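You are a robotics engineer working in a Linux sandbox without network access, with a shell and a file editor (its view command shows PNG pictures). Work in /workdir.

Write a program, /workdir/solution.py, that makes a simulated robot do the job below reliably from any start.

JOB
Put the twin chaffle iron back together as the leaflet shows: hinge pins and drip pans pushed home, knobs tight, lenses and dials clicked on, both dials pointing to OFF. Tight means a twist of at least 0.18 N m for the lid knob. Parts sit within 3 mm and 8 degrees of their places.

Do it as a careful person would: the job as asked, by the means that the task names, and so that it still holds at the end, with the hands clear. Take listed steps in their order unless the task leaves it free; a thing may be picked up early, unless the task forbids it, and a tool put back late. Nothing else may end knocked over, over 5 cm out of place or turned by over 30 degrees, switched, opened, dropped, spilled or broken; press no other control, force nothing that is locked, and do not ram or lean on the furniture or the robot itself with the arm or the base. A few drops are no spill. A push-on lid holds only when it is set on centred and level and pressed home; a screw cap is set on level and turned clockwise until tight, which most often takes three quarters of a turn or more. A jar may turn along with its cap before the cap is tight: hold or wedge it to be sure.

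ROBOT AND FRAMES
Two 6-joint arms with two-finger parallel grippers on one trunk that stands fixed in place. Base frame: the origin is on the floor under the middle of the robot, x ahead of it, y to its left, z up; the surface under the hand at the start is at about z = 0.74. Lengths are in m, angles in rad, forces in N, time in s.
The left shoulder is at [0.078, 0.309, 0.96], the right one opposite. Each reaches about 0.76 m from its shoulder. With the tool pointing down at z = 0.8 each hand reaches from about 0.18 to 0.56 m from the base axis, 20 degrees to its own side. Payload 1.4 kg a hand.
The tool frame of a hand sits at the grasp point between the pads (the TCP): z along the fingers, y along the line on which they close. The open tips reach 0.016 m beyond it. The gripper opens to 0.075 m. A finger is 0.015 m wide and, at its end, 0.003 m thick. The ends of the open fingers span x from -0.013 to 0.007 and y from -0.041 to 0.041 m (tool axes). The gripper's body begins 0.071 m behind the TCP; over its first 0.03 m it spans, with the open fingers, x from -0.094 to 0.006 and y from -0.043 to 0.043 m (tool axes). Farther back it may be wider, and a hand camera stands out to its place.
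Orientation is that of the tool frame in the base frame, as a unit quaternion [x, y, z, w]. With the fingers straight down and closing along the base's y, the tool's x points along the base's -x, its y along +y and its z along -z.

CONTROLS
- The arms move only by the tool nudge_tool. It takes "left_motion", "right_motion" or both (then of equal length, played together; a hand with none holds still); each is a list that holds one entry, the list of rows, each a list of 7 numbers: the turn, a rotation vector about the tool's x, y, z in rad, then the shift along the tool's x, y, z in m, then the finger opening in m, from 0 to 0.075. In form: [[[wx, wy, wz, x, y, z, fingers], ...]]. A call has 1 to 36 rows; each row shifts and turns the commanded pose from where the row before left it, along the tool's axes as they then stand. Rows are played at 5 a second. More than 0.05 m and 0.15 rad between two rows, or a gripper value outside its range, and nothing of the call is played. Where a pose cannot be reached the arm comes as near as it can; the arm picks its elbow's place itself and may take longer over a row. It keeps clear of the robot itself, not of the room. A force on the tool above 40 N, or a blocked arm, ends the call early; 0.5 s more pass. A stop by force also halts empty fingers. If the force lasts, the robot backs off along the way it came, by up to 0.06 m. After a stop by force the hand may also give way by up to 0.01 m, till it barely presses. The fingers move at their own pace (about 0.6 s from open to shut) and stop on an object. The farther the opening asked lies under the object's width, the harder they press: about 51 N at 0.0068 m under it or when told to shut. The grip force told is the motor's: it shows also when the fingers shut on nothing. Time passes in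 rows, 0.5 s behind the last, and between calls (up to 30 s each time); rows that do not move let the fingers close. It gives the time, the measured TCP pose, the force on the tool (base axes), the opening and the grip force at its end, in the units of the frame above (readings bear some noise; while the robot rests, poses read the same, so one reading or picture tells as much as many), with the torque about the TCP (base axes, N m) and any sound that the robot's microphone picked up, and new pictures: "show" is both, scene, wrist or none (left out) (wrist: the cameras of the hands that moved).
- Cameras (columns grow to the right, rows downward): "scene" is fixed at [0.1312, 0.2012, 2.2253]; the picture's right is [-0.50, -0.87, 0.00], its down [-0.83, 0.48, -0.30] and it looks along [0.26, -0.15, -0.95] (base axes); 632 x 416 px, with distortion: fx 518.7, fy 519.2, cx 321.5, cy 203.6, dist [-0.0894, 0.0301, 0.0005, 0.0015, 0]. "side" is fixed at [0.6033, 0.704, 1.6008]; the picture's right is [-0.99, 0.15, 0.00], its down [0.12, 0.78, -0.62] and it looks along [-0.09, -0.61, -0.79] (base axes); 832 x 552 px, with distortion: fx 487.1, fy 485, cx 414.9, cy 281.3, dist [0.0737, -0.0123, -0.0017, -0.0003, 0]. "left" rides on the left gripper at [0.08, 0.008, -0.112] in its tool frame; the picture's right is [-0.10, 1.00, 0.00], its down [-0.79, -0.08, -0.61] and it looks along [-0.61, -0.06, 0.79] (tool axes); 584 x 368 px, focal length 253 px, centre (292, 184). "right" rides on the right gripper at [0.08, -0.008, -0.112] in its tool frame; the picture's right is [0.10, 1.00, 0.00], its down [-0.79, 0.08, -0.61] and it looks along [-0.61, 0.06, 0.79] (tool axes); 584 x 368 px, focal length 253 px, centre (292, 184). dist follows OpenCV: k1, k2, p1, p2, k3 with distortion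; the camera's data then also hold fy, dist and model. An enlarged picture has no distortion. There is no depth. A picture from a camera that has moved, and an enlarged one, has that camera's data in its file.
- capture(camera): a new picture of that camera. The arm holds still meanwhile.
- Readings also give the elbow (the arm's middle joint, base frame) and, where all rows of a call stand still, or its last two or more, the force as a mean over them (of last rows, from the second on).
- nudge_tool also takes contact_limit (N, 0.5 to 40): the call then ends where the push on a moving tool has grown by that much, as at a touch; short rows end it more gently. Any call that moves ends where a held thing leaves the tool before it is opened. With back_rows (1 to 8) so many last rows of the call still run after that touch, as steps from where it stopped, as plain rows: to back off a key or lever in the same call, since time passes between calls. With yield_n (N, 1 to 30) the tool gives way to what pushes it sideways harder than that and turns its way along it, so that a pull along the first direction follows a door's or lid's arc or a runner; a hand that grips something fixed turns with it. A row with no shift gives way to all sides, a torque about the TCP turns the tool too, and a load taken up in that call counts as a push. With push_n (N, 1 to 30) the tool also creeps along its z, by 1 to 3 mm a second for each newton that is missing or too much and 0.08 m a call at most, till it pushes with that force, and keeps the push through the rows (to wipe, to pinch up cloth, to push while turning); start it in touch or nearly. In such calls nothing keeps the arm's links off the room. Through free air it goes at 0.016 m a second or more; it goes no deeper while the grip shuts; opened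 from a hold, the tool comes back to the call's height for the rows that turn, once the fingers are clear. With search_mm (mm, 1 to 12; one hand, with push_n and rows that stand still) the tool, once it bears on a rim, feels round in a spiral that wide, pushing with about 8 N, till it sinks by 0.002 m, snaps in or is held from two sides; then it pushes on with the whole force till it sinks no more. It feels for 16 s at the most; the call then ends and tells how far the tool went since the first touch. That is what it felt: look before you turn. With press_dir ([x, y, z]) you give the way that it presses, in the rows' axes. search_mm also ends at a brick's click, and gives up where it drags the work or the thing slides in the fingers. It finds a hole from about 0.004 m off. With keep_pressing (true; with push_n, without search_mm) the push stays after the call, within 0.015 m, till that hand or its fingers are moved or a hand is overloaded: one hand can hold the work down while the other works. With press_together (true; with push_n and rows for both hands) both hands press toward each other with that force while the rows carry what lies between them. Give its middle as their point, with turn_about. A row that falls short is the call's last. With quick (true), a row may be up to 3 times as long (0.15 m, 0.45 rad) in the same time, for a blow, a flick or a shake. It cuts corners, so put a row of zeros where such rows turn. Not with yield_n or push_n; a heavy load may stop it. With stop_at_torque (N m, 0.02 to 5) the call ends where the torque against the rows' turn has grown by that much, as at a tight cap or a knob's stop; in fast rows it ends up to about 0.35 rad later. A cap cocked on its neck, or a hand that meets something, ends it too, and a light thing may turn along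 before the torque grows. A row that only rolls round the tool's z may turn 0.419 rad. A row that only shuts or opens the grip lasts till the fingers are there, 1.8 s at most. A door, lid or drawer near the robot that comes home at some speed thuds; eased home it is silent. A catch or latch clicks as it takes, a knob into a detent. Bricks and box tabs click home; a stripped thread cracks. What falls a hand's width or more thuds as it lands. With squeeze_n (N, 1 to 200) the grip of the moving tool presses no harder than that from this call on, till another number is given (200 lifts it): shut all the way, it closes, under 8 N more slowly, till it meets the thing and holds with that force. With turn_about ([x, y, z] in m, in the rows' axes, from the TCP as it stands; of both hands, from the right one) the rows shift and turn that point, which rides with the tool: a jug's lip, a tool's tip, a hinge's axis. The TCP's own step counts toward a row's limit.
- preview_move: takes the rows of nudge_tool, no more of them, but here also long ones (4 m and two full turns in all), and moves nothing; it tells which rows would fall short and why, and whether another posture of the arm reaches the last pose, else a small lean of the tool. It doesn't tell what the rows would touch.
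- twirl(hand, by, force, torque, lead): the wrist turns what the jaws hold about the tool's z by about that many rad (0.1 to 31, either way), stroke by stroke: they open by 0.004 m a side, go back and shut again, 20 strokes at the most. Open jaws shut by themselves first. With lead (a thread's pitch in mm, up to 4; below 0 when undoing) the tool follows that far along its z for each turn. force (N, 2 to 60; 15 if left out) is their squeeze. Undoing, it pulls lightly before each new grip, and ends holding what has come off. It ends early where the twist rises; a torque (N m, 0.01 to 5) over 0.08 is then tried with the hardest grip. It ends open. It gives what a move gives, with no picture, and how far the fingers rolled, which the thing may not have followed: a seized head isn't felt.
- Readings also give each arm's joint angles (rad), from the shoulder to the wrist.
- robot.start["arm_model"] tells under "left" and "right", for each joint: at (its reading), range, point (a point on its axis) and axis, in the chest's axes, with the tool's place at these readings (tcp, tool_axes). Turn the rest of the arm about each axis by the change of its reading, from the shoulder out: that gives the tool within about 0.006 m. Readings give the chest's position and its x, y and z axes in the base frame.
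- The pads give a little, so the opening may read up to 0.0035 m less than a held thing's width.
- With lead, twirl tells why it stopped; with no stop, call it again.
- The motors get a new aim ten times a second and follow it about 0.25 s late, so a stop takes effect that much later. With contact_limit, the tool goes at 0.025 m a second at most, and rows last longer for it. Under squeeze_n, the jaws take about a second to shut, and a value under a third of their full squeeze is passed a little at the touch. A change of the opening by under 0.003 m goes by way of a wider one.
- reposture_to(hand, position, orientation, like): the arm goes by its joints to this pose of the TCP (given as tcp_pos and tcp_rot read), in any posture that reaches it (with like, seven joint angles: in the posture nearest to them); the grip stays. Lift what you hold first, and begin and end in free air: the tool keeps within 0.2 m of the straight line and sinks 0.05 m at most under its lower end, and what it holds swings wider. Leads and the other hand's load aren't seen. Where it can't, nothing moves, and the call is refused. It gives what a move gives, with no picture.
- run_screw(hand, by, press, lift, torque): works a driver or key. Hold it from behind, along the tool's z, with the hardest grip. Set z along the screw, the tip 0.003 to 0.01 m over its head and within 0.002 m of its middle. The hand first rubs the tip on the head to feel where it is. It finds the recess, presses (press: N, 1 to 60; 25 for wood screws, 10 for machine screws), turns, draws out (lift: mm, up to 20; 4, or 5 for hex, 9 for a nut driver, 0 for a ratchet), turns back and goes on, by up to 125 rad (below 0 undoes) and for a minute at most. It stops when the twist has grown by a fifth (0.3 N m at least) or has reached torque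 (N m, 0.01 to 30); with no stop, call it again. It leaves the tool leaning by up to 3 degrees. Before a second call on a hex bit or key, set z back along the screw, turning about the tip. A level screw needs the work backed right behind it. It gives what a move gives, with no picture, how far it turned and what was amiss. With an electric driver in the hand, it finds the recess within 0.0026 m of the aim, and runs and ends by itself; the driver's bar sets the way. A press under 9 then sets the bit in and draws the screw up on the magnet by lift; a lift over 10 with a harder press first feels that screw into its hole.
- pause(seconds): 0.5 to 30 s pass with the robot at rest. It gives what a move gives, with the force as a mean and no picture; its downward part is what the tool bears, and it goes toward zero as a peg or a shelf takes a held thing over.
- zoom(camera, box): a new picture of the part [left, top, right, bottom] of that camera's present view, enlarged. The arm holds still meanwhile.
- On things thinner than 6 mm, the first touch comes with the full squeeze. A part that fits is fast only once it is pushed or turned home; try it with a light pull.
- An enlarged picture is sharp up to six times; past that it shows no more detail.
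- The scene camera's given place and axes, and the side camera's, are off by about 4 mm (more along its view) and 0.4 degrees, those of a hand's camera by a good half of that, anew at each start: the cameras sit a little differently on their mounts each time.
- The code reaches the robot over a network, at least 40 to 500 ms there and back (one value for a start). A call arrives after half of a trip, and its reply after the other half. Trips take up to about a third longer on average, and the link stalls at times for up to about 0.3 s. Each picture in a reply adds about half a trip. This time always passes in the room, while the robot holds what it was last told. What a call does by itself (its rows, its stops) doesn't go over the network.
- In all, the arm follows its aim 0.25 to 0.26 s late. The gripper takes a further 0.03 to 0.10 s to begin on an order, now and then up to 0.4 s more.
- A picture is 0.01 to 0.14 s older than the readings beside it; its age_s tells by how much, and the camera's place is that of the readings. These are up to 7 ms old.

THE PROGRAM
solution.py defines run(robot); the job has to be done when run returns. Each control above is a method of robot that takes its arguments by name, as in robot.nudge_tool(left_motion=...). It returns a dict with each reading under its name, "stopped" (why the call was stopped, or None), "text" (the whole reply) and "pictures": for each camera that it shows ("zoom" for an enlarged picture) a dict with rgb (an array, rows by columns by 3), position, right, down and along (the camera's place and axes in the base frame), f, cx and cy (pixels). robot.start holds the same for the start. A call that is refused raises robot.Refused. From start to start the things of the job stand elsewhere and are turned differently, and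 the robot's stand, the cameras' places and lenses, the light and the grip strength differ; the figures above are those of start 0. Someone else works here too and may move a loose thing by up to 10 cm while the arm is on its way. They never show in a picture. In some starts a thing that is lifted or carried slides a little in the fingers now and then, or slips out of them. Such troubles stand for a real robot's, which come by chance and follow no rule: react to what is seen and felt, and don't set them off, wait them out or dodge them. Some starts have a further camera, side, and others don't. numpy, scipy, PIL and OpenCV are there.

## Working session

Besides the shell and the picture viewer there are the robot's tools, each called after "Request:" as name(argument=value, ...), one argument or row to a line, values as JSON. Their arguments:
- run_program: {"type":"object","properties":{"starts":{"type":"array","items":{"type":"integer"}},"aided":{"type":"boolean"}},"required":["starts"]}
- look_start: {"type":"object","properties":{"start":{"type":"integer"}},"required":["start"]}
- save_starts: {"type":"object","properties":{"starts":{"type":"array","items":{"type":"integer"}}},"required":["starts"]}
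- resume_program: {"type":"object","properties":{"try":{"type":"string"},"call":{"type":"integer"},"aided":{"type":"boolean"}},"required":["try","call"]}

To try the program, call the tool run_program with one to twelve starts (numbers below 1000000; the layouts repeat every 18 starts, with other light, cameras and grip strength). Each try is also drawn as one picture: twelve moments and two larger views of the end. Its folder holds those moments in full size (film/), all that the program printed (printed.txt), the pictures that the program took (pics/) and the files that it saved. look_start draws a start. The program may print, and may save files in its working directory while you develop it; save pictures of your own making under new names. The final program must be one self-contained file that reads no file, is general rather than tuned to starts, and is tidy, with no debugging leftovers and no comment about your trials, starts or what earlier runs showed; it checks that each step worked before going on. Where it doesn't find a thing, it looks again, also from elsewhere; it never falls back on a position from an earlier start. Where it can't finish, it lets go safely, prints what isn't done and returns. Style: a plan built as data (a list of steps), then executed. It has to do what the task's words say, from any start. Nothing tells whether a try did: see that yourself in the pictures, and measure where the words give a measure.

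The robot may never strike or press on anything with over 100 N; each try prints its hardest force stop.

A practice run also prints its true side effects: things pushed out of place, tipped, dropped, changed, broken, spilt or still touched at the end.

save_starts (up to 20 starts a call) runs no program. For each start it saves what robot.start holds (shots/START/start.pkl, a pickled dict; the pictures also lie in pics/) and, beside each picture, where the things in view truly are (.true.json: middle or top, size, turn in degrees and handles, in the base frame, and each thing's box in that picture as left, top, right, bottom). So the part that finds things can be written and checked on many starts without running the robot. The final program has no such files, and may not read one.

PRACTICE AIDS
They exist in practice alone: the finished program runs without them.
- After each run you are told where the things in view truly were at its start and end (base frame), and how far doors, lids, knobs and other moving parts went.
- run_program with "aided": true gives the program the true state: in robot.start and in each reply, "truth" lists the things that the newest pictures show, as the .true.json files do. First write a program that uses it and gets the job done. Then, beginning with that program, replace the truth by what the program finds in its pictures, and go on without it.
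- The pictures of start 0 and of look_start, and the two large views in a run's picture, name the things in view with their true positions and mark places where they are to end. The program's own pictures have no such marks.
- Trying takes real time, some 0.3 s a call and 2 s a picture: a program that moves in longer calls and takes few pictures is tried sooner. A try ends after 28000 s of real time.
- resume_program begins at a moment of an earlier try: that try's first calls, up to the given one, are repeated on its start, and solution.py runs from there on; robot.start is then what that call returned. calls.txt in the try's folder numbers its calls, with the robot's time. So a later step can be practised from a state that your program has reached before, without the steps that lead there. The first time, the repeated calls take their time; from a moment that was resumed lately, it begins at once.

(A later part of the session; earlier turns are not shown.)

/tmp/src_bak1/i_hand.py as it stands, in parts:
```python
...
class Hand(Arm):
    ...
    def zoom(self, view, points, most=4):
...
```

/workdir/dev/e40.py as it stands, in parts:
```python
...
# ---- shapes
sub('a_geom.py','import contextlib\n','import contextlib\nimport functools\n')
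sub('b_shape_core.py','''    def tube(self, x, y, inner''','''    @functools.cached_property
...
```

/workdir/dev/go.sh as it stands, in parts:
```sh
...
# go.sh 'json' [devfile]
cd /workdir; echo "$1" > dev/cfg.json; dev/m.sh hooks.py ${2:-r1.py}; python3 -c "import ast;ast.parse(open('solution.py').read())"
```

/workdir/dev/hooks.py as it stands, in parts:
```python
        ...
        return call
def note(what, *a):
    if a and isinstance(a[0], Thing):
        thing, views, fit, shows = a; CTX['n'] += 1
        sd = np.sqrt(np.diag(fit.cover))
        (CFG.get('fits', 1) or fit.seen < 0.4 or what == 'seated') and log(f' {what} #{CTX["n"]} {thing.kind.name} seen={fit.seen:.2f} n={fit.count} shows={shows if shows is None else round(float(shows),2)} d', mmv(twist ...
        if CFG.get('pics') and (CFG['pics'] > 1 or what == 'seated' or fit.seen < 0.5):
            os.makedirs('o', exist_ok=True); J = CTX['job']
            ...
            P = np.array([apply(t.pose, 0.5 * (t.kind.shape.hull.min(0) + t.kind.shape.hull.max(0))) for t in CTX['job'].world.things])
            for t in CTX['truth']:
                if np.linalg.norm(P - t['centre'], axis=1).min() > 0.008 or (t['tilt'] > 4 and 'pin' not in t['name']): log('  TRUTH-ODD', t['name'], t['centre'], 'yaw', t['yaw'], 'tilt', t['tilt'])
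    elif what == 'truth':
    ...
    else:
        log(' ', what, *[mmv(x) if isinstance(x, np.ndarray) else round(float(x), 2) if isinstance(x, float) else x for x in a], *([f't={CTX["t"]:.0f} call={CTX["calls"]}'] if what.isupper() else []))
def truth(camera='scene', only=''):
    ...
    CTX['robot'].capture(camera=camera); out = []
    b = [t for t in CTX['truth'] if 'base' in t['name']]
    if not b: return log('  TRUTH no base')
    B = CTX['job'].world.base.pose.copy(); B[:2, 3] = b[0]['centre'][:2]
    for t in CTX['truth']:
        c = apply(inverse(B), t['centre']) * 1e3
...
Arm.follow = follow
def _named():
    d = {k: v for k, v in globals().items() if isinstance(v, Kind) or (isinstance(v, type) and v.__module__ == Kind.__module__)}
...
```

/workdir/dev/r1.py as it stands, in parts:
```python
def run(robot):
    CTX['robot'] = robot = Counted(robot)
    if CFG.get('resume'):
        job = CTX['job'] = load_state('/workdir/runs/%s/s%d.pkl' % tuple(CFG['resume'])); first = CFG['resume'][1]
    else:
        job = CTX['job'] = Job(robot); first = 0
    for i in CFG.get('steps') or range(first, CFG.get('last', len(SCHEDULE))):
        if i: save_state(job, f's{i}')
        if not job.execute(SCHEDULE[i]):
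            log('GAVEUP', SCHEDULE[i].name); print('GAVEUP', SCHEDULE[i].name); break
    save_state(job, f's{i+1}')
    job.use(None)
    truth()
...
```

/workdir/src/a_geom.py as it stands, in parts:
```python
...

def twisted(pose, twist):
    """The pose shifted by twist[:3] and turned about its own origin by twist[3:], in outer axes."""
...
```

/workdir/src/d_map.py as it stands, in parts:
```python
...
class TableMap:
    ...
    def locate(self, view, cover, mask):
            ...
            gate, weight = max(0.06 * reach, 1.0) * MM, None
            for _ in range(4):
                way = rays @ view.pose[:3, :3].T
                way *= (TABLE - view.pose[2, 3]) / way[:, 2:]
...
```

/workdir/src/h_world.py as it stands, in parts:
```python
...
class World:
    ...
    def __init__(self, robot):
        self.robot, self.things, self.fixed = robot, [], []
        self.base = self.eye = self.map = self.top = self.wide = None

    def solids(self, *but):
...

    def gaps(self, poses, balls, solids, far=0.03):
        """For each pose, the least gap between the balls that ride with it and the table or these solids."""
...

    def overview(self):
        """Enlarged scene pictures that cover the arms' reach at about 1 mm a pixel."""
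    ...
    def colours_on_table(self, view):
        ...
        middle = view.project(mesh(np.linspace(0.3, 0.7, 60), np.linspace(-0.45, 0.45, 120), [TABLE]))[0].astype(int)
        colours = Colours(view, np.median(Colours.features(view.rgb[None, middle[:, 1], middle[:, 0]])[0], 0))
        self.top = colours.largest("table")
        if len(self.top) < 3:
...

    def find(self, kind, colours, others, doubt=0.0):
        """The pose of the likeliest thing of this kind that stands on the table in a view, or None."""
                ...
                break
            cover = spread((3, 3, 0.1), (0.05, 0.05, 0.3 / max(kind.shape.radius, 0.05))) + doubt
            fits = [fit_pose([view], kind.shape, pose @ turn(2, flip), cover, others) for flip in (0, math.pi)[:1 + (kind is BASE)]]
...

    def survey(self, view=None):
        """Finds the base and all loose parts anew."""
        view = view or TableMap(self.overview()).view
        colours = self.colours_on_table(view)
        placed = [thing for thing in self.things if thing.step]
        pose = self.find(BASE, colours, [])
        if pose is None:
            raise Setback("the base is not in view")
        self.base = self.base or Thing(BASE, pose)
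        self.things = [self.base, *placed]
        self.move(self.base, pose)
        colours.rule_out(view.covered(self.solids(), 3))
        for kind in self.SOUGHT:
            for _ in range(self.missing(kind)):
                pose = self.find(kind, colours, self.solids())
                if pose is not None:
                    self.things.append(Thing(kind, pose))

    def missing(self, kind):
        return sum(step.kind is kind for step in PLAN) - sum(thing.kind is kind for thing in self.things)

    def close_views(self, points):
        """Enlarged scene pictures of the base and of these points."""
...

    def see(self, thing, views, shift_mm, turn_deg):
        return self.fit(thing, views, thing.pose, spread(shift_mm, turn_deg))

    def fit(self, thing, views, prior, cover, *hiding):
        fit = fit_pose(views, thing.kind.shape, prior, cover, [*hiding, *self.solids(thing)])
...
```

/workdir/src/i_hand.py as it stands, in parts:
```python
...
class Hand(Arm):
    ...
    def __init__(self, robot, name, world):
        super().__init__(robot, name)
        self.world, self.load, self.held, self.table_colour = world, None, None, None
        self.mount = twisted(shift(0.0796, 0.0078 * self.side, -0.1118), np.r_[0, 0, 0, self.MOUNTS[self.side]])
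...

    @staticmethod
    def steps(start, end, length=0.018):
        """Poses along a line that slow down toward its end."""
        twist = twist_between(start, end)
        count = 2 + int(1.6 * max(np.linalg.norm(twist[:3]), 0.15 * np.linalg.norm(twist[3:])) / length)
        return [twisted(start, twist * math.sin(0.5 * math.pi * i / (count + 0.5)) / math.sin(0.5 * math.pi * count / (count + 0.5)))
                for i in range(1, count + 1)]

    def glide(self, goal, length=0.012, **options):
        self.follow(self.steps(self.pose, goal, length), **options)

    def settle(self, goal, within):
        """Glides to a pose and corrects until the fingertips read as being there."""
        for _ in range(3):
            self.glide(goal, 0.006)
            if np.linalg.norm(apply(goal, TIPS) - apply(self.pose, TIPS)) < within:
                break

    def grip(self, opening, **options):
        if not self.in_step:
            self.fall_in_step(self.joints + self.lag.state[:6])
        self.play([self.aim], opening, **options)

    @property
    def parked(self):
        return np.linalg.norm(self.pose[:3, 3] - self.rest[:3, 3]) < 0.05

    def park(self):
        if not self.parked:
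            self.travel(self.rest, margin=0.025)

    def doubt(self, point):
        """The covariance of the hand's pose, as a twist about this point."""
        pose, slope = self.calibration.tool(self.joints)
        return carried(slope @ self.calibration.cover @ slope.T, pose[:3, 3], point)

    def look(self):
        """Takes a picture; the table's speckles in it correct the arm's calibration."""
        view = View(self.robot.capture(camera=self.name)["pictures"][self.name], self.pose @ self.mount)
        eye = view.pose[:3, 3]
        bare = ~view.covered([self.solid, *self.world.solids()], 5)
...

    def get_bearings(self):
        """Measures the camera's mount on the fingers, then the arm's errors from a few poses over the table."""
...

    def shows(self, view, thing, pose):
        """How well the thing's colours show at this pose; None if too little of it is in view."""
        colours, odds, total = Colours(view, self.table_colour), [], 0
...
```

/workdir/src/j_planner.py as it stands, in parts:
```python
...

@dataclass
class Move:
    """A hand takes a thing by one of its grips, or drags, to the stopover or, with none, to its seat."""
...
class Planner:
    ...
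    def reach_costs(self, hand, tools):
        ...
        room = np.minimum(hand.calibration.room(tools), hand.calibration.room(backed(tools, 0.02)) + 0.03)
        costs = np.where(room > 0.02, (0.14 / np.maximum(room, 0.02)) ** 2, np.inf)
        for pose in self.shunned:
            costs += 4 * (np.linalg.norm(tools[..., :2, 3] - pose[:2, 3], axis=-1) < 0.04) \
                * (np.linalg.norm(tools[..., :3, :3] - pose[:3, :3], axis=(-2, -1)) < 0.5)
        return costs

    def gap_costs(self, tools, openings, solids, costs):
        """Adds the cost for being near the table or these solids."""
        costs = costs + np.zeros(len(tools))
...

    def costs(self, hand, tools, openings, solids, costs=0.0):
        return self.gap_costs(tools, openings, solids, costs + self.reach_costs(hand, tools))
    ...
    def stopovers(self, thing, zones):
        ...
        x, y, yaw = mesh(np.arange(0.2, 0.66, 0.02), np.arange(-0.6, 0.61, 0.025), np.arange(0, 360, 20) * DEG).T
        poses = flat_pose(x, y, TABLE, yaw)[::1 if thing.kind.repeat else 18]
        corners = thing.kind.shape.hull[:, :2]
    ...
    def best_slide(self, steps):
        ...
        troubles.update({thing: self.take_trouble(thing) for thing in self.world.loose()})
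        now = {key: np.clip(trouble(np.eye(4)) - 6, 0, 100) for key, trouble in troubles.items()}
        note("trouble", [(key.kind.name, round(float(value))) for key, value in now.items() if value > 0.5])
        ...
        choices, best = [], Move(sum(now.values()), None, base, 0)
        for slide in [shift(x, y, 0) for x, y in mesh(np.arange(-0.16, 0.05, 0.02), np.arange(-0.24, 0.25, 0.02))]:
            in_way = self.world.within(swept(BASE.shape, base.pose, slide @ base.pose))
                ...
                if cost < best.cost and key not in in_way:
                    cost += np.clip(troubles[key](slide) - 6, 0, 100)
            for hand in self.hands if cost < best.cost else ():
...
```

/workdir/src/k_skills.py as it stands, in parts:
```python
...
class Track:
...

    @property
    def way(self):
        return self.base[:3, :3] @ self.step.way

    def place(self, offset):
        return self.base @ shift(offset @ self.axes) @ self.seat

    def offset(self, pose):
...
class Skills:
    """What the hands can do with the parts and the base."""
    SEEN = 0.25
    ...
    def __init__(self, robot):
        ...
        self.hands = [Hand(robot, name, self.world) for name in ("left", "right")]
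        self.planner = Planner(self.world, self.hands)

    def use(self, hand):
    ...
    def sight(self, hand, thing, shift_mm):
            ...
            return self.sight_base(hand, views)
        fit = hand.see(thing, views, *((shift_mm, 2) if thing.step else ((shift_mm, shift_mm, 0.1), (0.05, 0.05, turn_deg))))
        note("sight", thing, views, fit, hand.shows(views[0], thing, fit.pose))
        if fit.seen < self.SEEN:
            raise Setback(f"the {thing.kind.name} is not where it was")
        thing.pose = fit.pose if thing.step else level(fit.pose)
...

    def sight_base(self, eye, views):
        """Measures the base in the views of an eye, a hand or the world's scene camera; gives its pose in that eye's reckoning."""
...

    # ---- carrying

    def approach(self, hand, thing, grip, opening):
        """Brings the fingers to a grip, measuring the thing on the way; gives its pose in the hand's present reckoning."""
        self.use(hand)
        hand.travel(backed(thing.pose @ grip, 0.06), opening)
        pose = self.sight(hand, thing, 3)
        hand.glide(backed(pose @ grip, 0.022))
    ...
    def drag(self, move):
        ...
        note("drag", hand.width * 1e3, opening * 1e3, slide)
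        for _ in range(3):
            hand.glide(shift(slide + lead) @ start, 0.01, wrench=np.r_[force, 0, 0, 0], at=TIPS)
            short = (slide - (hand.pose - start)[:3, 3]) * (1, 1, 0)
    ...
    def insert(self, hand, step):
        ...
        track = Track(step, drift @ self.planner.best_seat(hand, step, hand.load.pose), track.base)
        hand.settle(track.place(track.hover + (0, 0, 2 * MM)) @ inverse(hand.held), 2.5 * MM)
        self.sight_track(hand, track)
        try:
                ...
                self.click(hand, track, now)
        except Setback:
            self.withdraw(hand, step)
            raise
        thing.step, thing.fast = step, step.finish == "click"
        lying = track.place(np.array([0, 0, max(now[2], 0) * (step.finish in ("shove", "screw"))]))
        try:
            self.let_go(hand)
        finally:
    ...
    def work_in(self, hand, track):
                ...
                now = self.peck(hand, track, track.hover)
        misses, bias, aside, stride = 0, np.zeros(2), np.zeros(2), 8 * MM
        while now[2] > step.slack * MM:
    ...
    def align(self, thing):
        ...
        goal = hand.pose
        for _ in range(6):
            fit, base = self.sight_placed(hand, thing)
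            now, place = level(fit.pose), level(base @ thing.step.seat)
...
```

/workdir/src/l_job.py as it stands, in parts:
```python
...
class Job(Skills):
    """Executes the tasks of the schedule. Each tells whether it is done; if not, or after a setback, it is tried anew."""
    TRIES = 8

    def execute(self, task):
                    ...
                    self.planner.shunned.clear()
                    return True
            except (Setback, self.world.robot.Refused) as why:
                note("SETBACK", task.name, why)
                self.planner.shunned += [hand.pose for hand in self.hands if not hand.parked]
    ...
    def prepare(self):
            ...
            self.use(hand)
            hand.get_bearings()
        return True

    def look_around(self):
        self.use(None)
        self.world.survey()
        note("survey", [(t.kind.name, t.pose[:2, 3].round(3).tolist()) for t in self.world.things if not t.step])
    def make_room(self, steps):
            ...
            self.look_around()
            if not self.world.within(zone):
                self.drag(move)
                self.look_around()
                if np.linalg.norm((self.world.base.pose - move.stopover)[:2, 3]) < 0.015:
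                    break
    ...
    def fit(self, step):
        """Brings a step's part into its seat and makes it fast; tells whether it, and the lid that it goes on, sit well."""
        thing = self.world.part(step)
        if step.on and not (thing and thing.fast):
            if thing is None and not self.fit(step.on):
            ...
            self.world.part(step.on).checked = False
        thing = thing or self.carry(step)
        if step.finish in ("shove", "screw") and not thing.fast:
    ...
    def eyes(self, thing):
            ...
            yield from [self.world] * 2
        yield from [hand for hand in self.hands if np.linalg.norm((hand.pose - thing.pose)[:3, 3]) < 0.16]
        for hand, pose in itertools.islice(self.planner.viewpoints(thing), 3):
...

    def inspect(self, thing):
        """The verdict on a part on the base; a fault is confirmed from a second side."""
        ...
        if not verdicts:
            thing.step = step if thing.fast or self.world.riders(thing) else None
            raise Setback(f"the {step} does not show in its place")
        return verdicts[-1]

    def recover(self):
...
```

```bash
cd /workdir/dev; cat >> e40.py <<'E'
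# ---- world
sub('h_world.py','''    @property
    def surround(self):''','''    @property
    def askew(self):
        """Whether it lies in any other way than upright on the table."""
        return not np.allclose(self.pose, level(self.pose))

    @property
    def surround(self):''')
sub('h_world.py','''        self.base = self.eye = self.map = self.top = self.wide = None
''','''        self.base = self.eye = self.map = self.top = self.wide = self.table_colour = None
        self.random = np.random.default_rng(0)
''')
between('h_world.py','    def gaps(self','    def overview','''    @staticmethod
    def clearances(points, solids, far):
        """How far each point is from the table and these solids, up to a bound."""
        gaps = np.minimum(points[:, 2] - TABLE, far)
        for shape, pose in solids:
            corners = apply(pose, shape.hull)
            near = np.flatnonzero(np.maximum(corners.min(0) - points, points - corners.max(0)).max(1) < gaps)
            gaps[near] = np.minimum(gaps[near], shape.distance(apply(inverse(pose), points[near])))
        return gaps

    def gaps(self, poses, balls, solids, far=0.03):
        """For each pose, the least gap between the balls that ride with it and the table or these solids."""
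        radii = np.tile(balls[:, 3], len(poses))
        gaps = self.clearances(apply(poses, balls[:, :3]).reshape(-1, 3), solids, far + radii) - radii
        return gaps.reshape(len(poses), len(balls)).min(1, initial=far)

    def falls(self, thing, scatter, count=1000):
        """Poses in which a part may have come to rest; each lies as low as it can at some place near the part's pose."""
        shape, cell, cells = thing.kind.shape, 3 * MM, (144, 144, 40)
        middle = shape.bulk.mean(0)
        corner = np.r_[apply(thing.pose, middle)[:2] - cell * cells[0] / 2, TABLE]
        grid = corner + cell * mesh(*map(np.arange, cells))
        heights = (grid[:, 2] * (self.clearances(grid, self.solids(thing), cell) < cell / 2)).reshape(cells).max(2)
        places = apply(thing.pose, middle)[:2] + np.clip(scatter * self.random.standard_t(2, (count, 2)), -0.11, 0.11)
        turns = turn(2, yaw_of(thing.pose) + 0.3 * self.random.standard_t(2, count))
        if thing.kind in CANS:
            turns = turn(2, self.random.uniform(0, 2 * math.pi, count)) @ turn(0, self.random.choice((0, math.pi / 2), count))
        lowest = flat_pose(*places.T, 2 * TABLE, 0)
        for about_x, about_y in mesh(*[np.array([0, 9, -9, 20, -20, 38, -38]) * DEG] * 2):
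            poses = turn(0, about_x) @ turn(1, about_y) @ turns
            poses[:, :2, 3] = places
            points = apply(poses, np.vstack([shape.bulk, shape.hull]) - middle)
            x, y = np.moveaxis(np.round((points - corner) / cell).astype(int)[..., :2], -1, 0)
            poses[:, 2, 3] = (heights[x, y] - points[..., 2]).max(1)
            lowest = np.where(poses[:, 2:3, 3:] < lowest[:, 2:3, 3:], poses, lowest)
        return lowest @ shift(-middle)

    def rests(self, thing, pose):
        """Near 1 if a part at this pose touches the table or other things without being inside them, else less."""
        gaps = self.clearances(apply(pose, np.vstack([thing.kind.shape.bulk, thing.kind.shape.hull])), self.solids(thing), 0.02)
        return math.exp(-5 * np.mean(gaps < -2.5 * MM) - max(gaps.min() - 3 * MM, 0) / 0.02)

''')
sub('h_world.py','''        colours = Colours(view, np.median(Colours.features(view.rgb[None, middle[:, 1], middle[:, 0]])[0], 0))
''','''        self.table_colour = np.median(Colours.features(view.rgb[None, middle[:, 1], middle[:, 0]])[0], 0)
        colours = Colours(view, self.table_colour)
''')
sub('h_world.py','def find(self, kind, colours, others, doubt=0.0):','def find(self, kind, colours, others):')
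sub('h_world.py',', 0.05))) + doubt',', 0.05)))')
between('h_world.py','    def survey(self','    def missing','''    def survey(self, view=None):
        """Finds the base and the parts that stand on the table anew; one that does not show is taken to be where it was."""
        view = view or TableMap(self.overview()).view
        colours = self.colours_on_table(view)
        pose = self.find(BASE, colours, [])
        if pose is None:
            raise Setback("the base is not in view")
        self.base = self.base or Thing(BASE, pose)
        unseen = [thing for thing in self.loose() if not thing.askew]
        self.things = [self.base, *(thing for thing in self.things[1:] if thing not in unseen)]
        self.move(self.base, pose)
        colours.rule_out(view.covered(self.solids(), 3))
        for kind in self.SOUGHT:
            for _ in range(self.missing(kind)):
                pose = self.find(kind, colours, self.solids())
                if pose is not None:
                    alike = sorted((thing for thing in unseen if thing.kind is kind), key=lambda thing: apart(thing.pose, pose))
                    self.things.append(Thing(kind, pose))
                    unseen = [thing for thing in unseen if thing not in alike[:1]]
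        self.things += unseen

''')
sub('a_geom.py','def twisted(pose, twist):','''def apart(one, other):
    return np.linalg.norm(one[:3, 3] - other[:3, 3])


def twisted(pose, twist):''')
sub('h_world.py','''    def fit(self, thing, views, prior, cover, *hiding):''','''    def fit(self, thing, views, prior, cover, *hiding):''')
# ---- hand
between('i_hand.py','    def get_bearings','    def see(self','''    def lookouts(self):
        """Poses spread over the hand's half of the table."""
        for reach, swing, heading, tilt in ((0.33, 0, 0, 0), (0.42, -0.4, 0.4, 15), (0.45, 0.2, -0.7, 30), (0.36, -0.3, -1.3, 0),
                                            (0.48, -0.1, -0.1, 25)):
            place = shoulder(self.side) + reach * np.array([math.cos(swing), self.side * math.sin(swing), 0])
            yield shift(*place[:2], TABLE + 0.15) @ hand_turn(heading * self.side, tilt * DEG)

    def get_bearings(self):
        """Measures the camera's mount on the fingers, then the arm's errors from a few poses over the table."""
        for i, pose in enumerate(self.lookouts()):
            self.travel(pose, WIDE, 0.029)
            if i == 0:
                view = View(self.robot.zoom(camera=self.name, box=self.FINGERS_BOX)["pictures"]["zoom"], self.mount)
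                fit = fit_pose([view], hand_shape(WIDE), np.eye(4), spread((1.5, 1.5, 4), 0.25, self.mount))
                self.mount = inverse(fit.pose) @ self.mount if fit.seen > 0.3 else self.mount
            self.look()

''')
between('i_hand.py','\n    def shows(',None,'')
sub('i_hand.py','return np.linalg.norm(self.pose[:3, 3] - self.rest[:3, 3]) < 0.05','return apart(self.pose, self.rest) < 0.05')
sub('i_hand.py','self.world, self.load, self.held, self.table_colour = world, None, None, None','self.world, self.load, self.held, self.table_colour = world, None, None, None')
sub('i_hand.py','''    @property
    def parked(self):''','''    @property
    def empty(self):
        """Whether fingers that were told to shut have nothing between them."""
        return self.width < 8 * MM

    @property
    def parked(self):''')
# ---- planner
sub('j_planner.py','''np.where(room > 0.02, (0.14 / np.maximum(room, 0.02)) ** 2, np.inf)''','''np.where(room > 0.007, (0.14 / np.maximum(room, 0.007)) ** 2, np.inf)''')
between('j_planner.py','            costs += 4 * (np','        return costs','''            unlike = np.linalg.norm(tools[..., :3, :3] - pose[:3, :3], axis=(-2, -1))
            costs += 8 * np.exp(-(unlike / 0.35) ** 2) * (np.linalg.norm(tools[..., :2, 3] - pose[:2, 3], axis=-1) < 0.04)
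''')
between('j_planner.py','        """Adds the cost for being near','    def costs(','''        """Adds the cost for being near the table or these solids, and for having the camera's view blocked by them."""
        costs = costs + np.zeros(len(tools))
        for opening in np.unique(openings):
            pick = np.flatnonzero(np.isfinite(costs) & (openings == opening))
            gaps = self.world.gaps(tools[pick], hand_balls(min(opening, WIDE)), solids, 5 * MM) / MM
            costs[pick] += np.where(gaps > -3.5, np.interp(gaps, (-3.5, -1.5, 0.3, 1, 2, 5), (400, 60, 8, 2.5, 1, 0)), np.inf)
        pick = np.isfinite(costs)
        costs[pick] += np.interp(self.world.gaps(tools[pick], LINE_OF_SIGHT, solids, 5 * MM) / MM, (-8, 4), (5, 0))
        return costs

''')
sub('j_planner.py','flat_pose(x, y, TABLE, yaw)[::1 if thing.kind.repeat else 18]','flat_pose(x, y, TABLE, yaw)')
sub('j_planner.py','''        now = {key: np.clip(trouble(np.eye(4)) - 6, 0, 100) for key, trouble in troubles.items()}''',
'''
        def worry(key, slide):
            return min(max(troubles[key](slide) - 4, 0) ** 2 / 8, 100)

        now = {key: worry(key, np.eye(4)) for key in troubles}''')
sub('j_planner.py','cost += np.clip(troubles[key](slide) - 6, 0, 100)','cost += worry(key, slide)')
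sub('j_planner.py','''np.arange(-0.24, 0.25, 0.02))]:''','''np.arange(-0.24, 0.25, 0.02)) if math.hypot(x, y) > 0.03]:''')
# ---- skills
sub('k_skills.py','''        self.planner = Planner(self.world, self.hands)
''','''        self.planner, self.quarry = Planner(self.world, self.hands), None
''')
sub('k_skills.py','''    """What the hands can do with the parts and the base."""''','''    """What the hands can do with the parts and the base. The quarry is the thing that a hand last went for."""''')
between('k_skills.py','        fit = hand.see(thing, views, *((shift','    def sight_base','''        standing = not thing.askew
        fit = hand.see(thing, views, *(((shift_mm, shift_mm, 0.1), (0.05, 0.05, turn_deg)) if standing else (shift_mm, 2)))
        note("sight", thing, views, fit, None)
        if fit.seen < self.SEEN:
            raise Setback(f"the {thing.kind.name} is not where it was")
        thing.pose = level(fit.pose) if standing else fit.pose
        return fit.pose

''')
sub('k_skills.py','''        if fit.seen < self.SEEN:
            raise Setback("the base is not where it was")''','''        if fit.count < 40:
            return self.world.base.pose
        if fit.seen < self.SEEN:
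            raise Setback("the base is not where it was")''')
sub('k_skills.py','''    # ---- carrying
''','''    def onlookers(self, thing):
        """Brings a hand to where it sees a thing, three times over and each time from another side."""
        for hand, pose in itertools.islice(self.planner.viewpoints(thing), 3):
            self.use(hand)
            hand.travel(pose, 0.06)
            yield hand

    def likeliest_fall(self, eye, thing, scatter):
        """The fit, in an eye's pictures, of a part that may lie anyhow and about so far from its pose."""
        shape, falls = thing.kind.shape, self.world.falls(thing, scatter)
        views = eye.close_views(around(shape.radius + 2.5 * scatter, falls[:, 2, 3].mean(), 8, *thing.pose[:2, 3]))
        colours, paint = Colours(views[-1], eye.table_colour), next(iter(shape.spots))

        def painted(poses):
            return colours.at(paint, apply(poses, shape.bulk)).mean(1)

        def merit(fit):
            return fit.seen * fit.count / (fit.count + 30) * (1 + painted(fit.pose[None])[0]) * self.world.rests(thing, fit.pose)

        picks = np.argsort(-(0.1 + painted(falls)) * self.world.random.uniform(0.6, 1, len(falls)))[:120]
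        fits = sorted((eye.fit(thing, views, pose, spread(4, 7)) for pose in (thing.pose, *falls[picks])), key=merit)
        fit = max((eye.fit(thing, views, fit.pose, spread(2, 5)) for fit in fits[-8:]), key=merit)
        note("fall", thing, views, fit, merit(fit))
        return fit

    def trace(self, thing):
        """Finds out how a loose part lies that fell or did not show as it should; it is struck off unless two eyes agree on it."""
        self.use(None)
        self.quarry, found = thing, False
        for eye in itertools.chain([self.world], self.onlookers(thing)):
            fit, middle = self.likeliest_fall(eye, thing, 0.008 if found else 0.03), thing.kind.shape.bulk.mean(0)
            agreed = found and np.linalg.norm(apply(fit.pose, middle) - apply(thing.pose, middle)) < 0.012
            found = fit.seen > 0.42
            if found:
                standing = tilt_of(fit.pose) < 6 * DEG and fit.pose[2, 3] < TABLE + 4 * MM
                thing.pose = level(fit.pose) if standing else fit.pose
                if agreed:
                    note("TRACED", thing)
                    return True
        self.world.things.remove(thing)
        return False

    def sweep(self):
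        """Eyes with their pictures of the table: the scene camera, then each hand from a few places."""
        self.use(None)
        yield self.world, TableMap(self.world.overview()).view
        for hand in self.hands:
            for pose in hand.lookouts():
                self.use(hand)
                hand.travel(pose, WIDE, 0.029)
                yield hand, hand.look()

    def seek(self, kind):
        """Looks all over the table for a missing part, and traces whatever has its colours."""
        for eye, view in self.sweep():
            colours = Colours(view, eye.table_colour)
            known = view.covered([*self.world.solids(), *(hand.solid for hand in self.hands if hand is eye)], 3)
            colours.rule_out(known | ~self.world.table_mask(view))
            pose, score = colours.best_place(kind, TABLE)
            note("seek", kind.name, getattr(eye, "name", "scene"), score, pose[:3, 3])
            if score > 0.35:
                self.world.things.append(Thing(kind, pose))
                if self.trace(self.world.things[-1]):
                    return

    # ---- carrying
''')
sub('k_skills.py','''        self.use(hand)
        hand.travel(backed(thing.pose @ grip, 0.06), opening)''','''        self.use(hand)
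        self.quarry = thing
        hand.travel(backed(thing.pose @ grip, 0.06), opening)''')
sub('k_skills.py','''        hand.settle(track.place(track.hover + (0, 0, 2 * MM)) @ inverse(hand.held), 2.5 * MM)
''','''        ready = track.place(track.hover + (0, 0, (2 + 5 * (step.finish == "shove")) * MM)) @ inverse(hand.held)
        if step.finish == "shove":
            hand.glide(raised(ready, 0.035))
        hand.settle(ready, 2.5 * MM)
''')
sub('k_skills.py','''        except Setback:
            self.withdraw(hand, step)
            raise
''','''        except Setback:
            if not hand.empty:
                self.withdraw(hand, step)
            elif step.finish == "shove" and track.offset(thing.pose)[2] < track.hover[2] / 2:
                thing.step = step
            raise
''')
sub('k_skills.py','''        misses, bias, aside, stride = 0''','''        if np.linalg.norm(now[:2]) > 6 * MM:
            raise Setback(f"the {step} cannot be lined up")
        misses, bias, aside, stride = 0''')
# ---- job
sub('l_job.py','''            except (Setback, self.world.robot.Refused) as why:''','''            except self.mishaps as why:''')
sub('l_job.py','''    TRIES = 8
''','''    TRIES = 10

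    @property
    def mishaps(self):
        return Setback, self.world.robot.Refused, ArithmeticError, LookupError, ValueError, cv2.error
''')
sub('l_job.py','''                note("SETBACK", task.name, why)''','''                note("SETBACK", task.name, why)''')
sub('l_job.py','''            hand.get_bearings()
        return True
''','''            hand.get_bearings()
        for kind in World.SOUGHT:
            for _ in range(self.world.missing(kind)):
                self.seek(kind)
        return True
''')
between('l_job.py','            if not self.world.within(zone):','        return True\n\n    def put_aside','''            if not self.world.within(zone):
                self.drag(move)
                self.look_around()
''')
sub('l_job.py','''        for _ in range(3):
            move = self.planner.best_slide''','''        for _ in range(4):
            move = self.planner.best_slide''')
between('l_job.py','        thing = self.world.part(step)\n        if step.on','        thing = thing or','''        thing, below = self.world.part(step), step.on or step.over
        if thing is None and below and not self.fit(below):
            return False
        if step.on and not (thing and thing.fast):
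            self.world.part(step.on).checked = False
''')
sub('l_job.py','''        for _ in range(6):
            placed, loose''','''        if not self.world.part(step) and not self.world.loose(step.kind):
            self.seek(step.kind)
            self.tidy()
        for _ in range(6):
            placed, loose''')
between('l_job.py','        yield from [hand for hand in self.hands if np.linalg','    def inspect','''        yield from [hand for hand in self.hands if apart(hand.pose, thing.pose) < 0.16]
        yield from self.onlookers(thing)

''')
sub('l_job.py','''            thing.step = step if thing.fast or self.world.riders(thing) else None
''','''            if not thing.fast and not self.world.riders(thing):
                self.quarry, thing.step = thing, None
''')
between('l_job.py','    def recover(self)','@dataclass\nclass Task','''    def free(self, hand):
        """Sets down what a hand still holds and draws it back; a part that it has lost may have shifted those that lie free."""
        if hand.load:
            hand.grip(0)
            if hand.empty:
                note("LOST", hand.load.kind.name, hand.load.pose[:3, 3])
                hand.unload()
                for thing in self.world.things:
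                    thing.checked &= thing.fast
            else:
                self.set_down(hand, self.planner.best_rest(hand))
        if not hand.parked:
            hand.grip(max(hand.opening, hand.width + PLAY, 0.02))
            hand.glide(backed(hand.pose, 0.03), 0.006, wrench=self.TOUCH)

    def tidy(self):
        """Looks at the whole table and stands up what has tumbled."""
        self.look_around()
        for thing in [thing for thing in self.world.loose() if thing.askew]:
            self.put_aside(thing)
            self.look_around()

    def recover(self):
        for hand in self.hands:
            self.free(hand)
        if self.quarry in self.world.loose():
            self.trace(self.quarry)
        self.tidy()

    def leave(self):
        """Empties the hands and takes them clear of the table."""
        for hand in self.hands:
            for action in (self.free, Hand.park) * 2:
                with contextlib.suppress(*self.mishaps):
                    action(hand)


''')
open('/workdir/src/z_run.py','w').write('''

def run(robot):
    job = Job(robot)
    undone = list(itertools.dropwhile(job.execute, SCHEDULE))
    job.leave()
    print("Not done: " + "; ".join(task.name for task in undone) if undone else "The iron is put together.")
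''')
E
PYTHONPATH=. python3 e40.py && cd .. && grep -n "shows" src/*.py | head
```

```text
src/a_geom.py:1:"""Puts the twin chaffle iron together as its leaflet shows.
src/c_fit.py:161:    The shape's size is a little unsure, the more so the less of it shows, so a part of what looks like a move
src/g_find.py:6:    """For each pixel of a view, the odds that it shows each paint, judged against the table's colour."""
src/g_find.py:70:    """A dial's pose turned so that its y axis runs along the red pointer; None if no view shows that from above."""
```

```bash
cd /workdir/dev; cat > e41.py <<'E'
from ed import *
sub('i_hand.py','self.table_colour = world, None, None, None','self.table_colour = world, None, None, np.zeros(3, np.float32)')
s=open('hooks.py').read()
s=s.replace('''def note(what, *a):
    if a and''','''def note(what, *a):
    if what == 'TRACED':
        t = a[0]; W = CTX['job'].world; mid = 0.5 * (t.kind.shape.hull.min(0) + t.kind.shape.hull.max(0))
        log('  TRACED', t.kind.name, 'rel', ((apply(t.pose, mid) - W.base.pose[:3, 3]) * 1e3).round(0), 'tilt %.0f yaw %.0f' % (tilt_of(t.pose) / DEG, yaw_of(t.pose) / DEG), f't={CTX["t"]:.0f} cpu={time.process_time():.0f}')
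    elif a and''')
s=s.replace('''        (CFG.get('fits', 1) or fit.seen < 0.4 or what == 'seated')''','''        if what == 'fall':
            J = CTX['job']; os.makedirs('f', exist_ok=True)
            h = min(J.hands, key=lambda h: apart(h.pose, views[0].pose)); scene = views[0].pose[2, 3] > 1.6
            pickle.dump(dict(kind=thing.kind.name, pose=thing.pose, fit=fit.pose, things=[(t.kind.name, t.pose) for t in J.world.things if t is not thing], hand=None if scene else (h.width, h.pose), colour=(J.world if scene else h).table_colour, views=[(v.rgb, v.focal, v.centre, v.pose) for v in views]), open(f'f/{CTX["n"]:03d}.pkl', 'wb'))
            if scene and CTX['robot'].start.get('truth'):
                CTX['robot'].capture(camera='scene'); b = [t for t in CTX['truth'] if 'base' in t['name']]
                for t in CTX['truth']:
                    if b and KINDS.get(t['name']) is thing.kind: log('    true', t['name'], ((np.array(t['centre']) - np.r_[b[0]['centre'][:2], TABLE]) * 1e3).round(0), 'tilt', t['tilt'], 'yaw', t['yaw'])
        (CFG.get('fits', 1) or fit.seen < 0.4 or what in ('seated', 'fall'))''')
s=s.replace("or what == 'seated' or fit.seen < 0.5)","or what in ('seated', 'fall') or fit.seen < 0.5)")
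s=s.replace('''            for t in CTX['truth']:
                if np.linalg.norm(P - t['centre'], axis=1).min() > 0.008''','''            b = [t for t in CTX['truth'] if 'base' in t['name']]
            if b: P[:, :2] += b[0]['centre'][:2] - P[0, :2]
            for t in CTX['truth']:
                if np.linalg.norm(P - t['centre'], axis=1).min() > 0.012''')
s=s.replace('''def _named():''','''_travel = Hand.travel
RNG = np.random.default_rng(int.from_bytes(os.getcwd().encode(), 'little') % 100003)
def travel(self, goal, *a, **k):
    if self.load and CTX.get('drops', 0) > 0 and apart(goal, self.pose) > 0.12:
        CTX['drops'] -= 1
        def cut(poses, opening=None):
            del self.follow
            n = int(np.clip(len(poses) * RNG.uniform(0.4, 0.95), 2, len(poses) - 3))
            self.follow(poses[:n]); self.follow(poses[n:n + 3], opening=self.width + 0.012)
            log('  DROPPED', self.load.kind.name, 'rel', ((self.load.pose - self.world.base.pose)[:3, 3] * 1e3).round(0))
            raise Setback('dropped on purpose')
        self.follow = cut
    try:
        return _travel(self, goal, *a, **k)
    finally:
        self.__dict__.pop('follow', None)
Hand.travel = travel
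def _named():''')
s=s.replace("log(' ', what, *[mmv(x)","what == 'SETBACK' and not isinstance(a[1], Setback) and log(__import__('traceback').format_exc())\n        log(' ', what, *[mmv(x)")
open('hooks.py','w').write(s)
s=open('r1.py').read()
s=s.replace('''        if not job.execute''','''        CTX['drops'] = int(i not in (0, 3) and RNG.random() < CFG.get('drop', 0))
        if not job.execute''').replace("job.use(None)","CTX['drops'] = 0; job.leave()")
open('r1.py','w').write(s)
E
PYTHONPATH=. python3 e41.py; cat > q4.py <<'E'
from q1 import *
import json
J=load('031_start13',3); W=J.world; W.random=np.random.default_rng(0)
def pic(n):
    d=json.load(open(f'/workdir/runs/031_start13/pics/{n}.json')); d['rgb']=np.array(Image.open(f'/workdir/runs/031_start13/pics/{n}.png').convert('RGB')); return d
t=Thing(RING,flat_pose(0.534,-0.007,0.827,0)); W.things.append(t)
vs=[View(pic(f'{i}_zoom'),W.eye) for i in range(146,155)]
v=min(vs,key=lambda v:np.linalg.norm(v.project(t.pose[:3,3])[0]-v.size/2))
W.colours_on_table(TableMap(vs).view)
W.close_views=lambda p:[v]
sh0.note=lambda *a:print(a[0],a[3].seen,a[3].count,a[4])
t0=time.time(); F=W.falls(t,0.03); print('falls',time.time()-t0); t0=time.time()
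f=J.likeliest_fall(W,t,0.03); print(time.time()-t0, f.pose[:3,3]-W.base.pose[:3,3], tilt_of(f.pose)/DEG)
Image.fromarray(overlay(v,[(RING.shape,f.pose)],scale=2,others=W.solids(t))).save('/tmp/a.png')
E
python3 q4.py; time python3 p1.py 4 9 10 2>&1 | cut -c1-400
```

```text
falls 2.776759624481201
fall 0.6876962497837191 209 1.1559470738796909
32.982213735580444 [ 0.004 -0.082  0.041] 12.715029466548438
    [('lower plate', 2), ('hinge pin', 100), ('heat dial', 100), ('drip pan', 1)]
    []
4 ring:r40/5 ring:r0/3 SLIDE[-20, 40]/13[] t=14 lowe:l15/17>l45/9 lowe:r30/7 uppe:r15/14>r45/6 uppe:l35/6 lid:l25/14>l55/5 lid:r30/5 pin:r0/16>r35/6 pin:l45/10 knob:r45/4s10 knob:r25/2s20 lens:l40/4 lens:l40/5 dial:l50/10 dial:l0/2 pan:l35/6 pan:r50/13 t=39
    [('hinge pin', 11), ('hinge pin', 100), ('drip pan', 5)]
    [('hinge pin', 11), ('hinge pin', 100), ('drip pan', 5)]
    [('hinge pin', 11), ('drip pan', 5)]
9 ring:l40/5 ring:r40/4 SLIDE[-40, 120]/41['plate', 'dial'] 10 9 SLIDE[-40, 120]/31[] t=26 lowe:l35/5 lowe:r30/4 uppe:l15/3 uppe:r35/7 lid:l20/2 lid:r30/5 pin:r45/20>l40/8 pin:l55/22 knob:l20/3s20 lens:l0/4 dial:l35/6 pan:l45/15>l10/4 pan:Dr50/23>r35/8 t=49
    [('hinge pin', 100)]
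    [('hinge pin', 100)]
    [('drip pan', 3)]
10 ring:r40/5 ring:r0/5 SLIDE[-80, 60]/27['pin', 'knob'] 12 9 SLIDE[-80, 60]/16[] t=22 lowe:l5/3 lowe:r0/4 uppe:l20/4 uppe:r15/4 lid:l25/4 lid:r45/13>r25/3 pin:l10/6 pin:r45/4 knob:l25/3s20 lens:r0/4 dial:l0/1 pan:r30/16>r0/6 pan:Dl35/18>l40/16>l20/7 t=45
real	2m13.766s
user	2m11.966s
sys	0m1.040s
```

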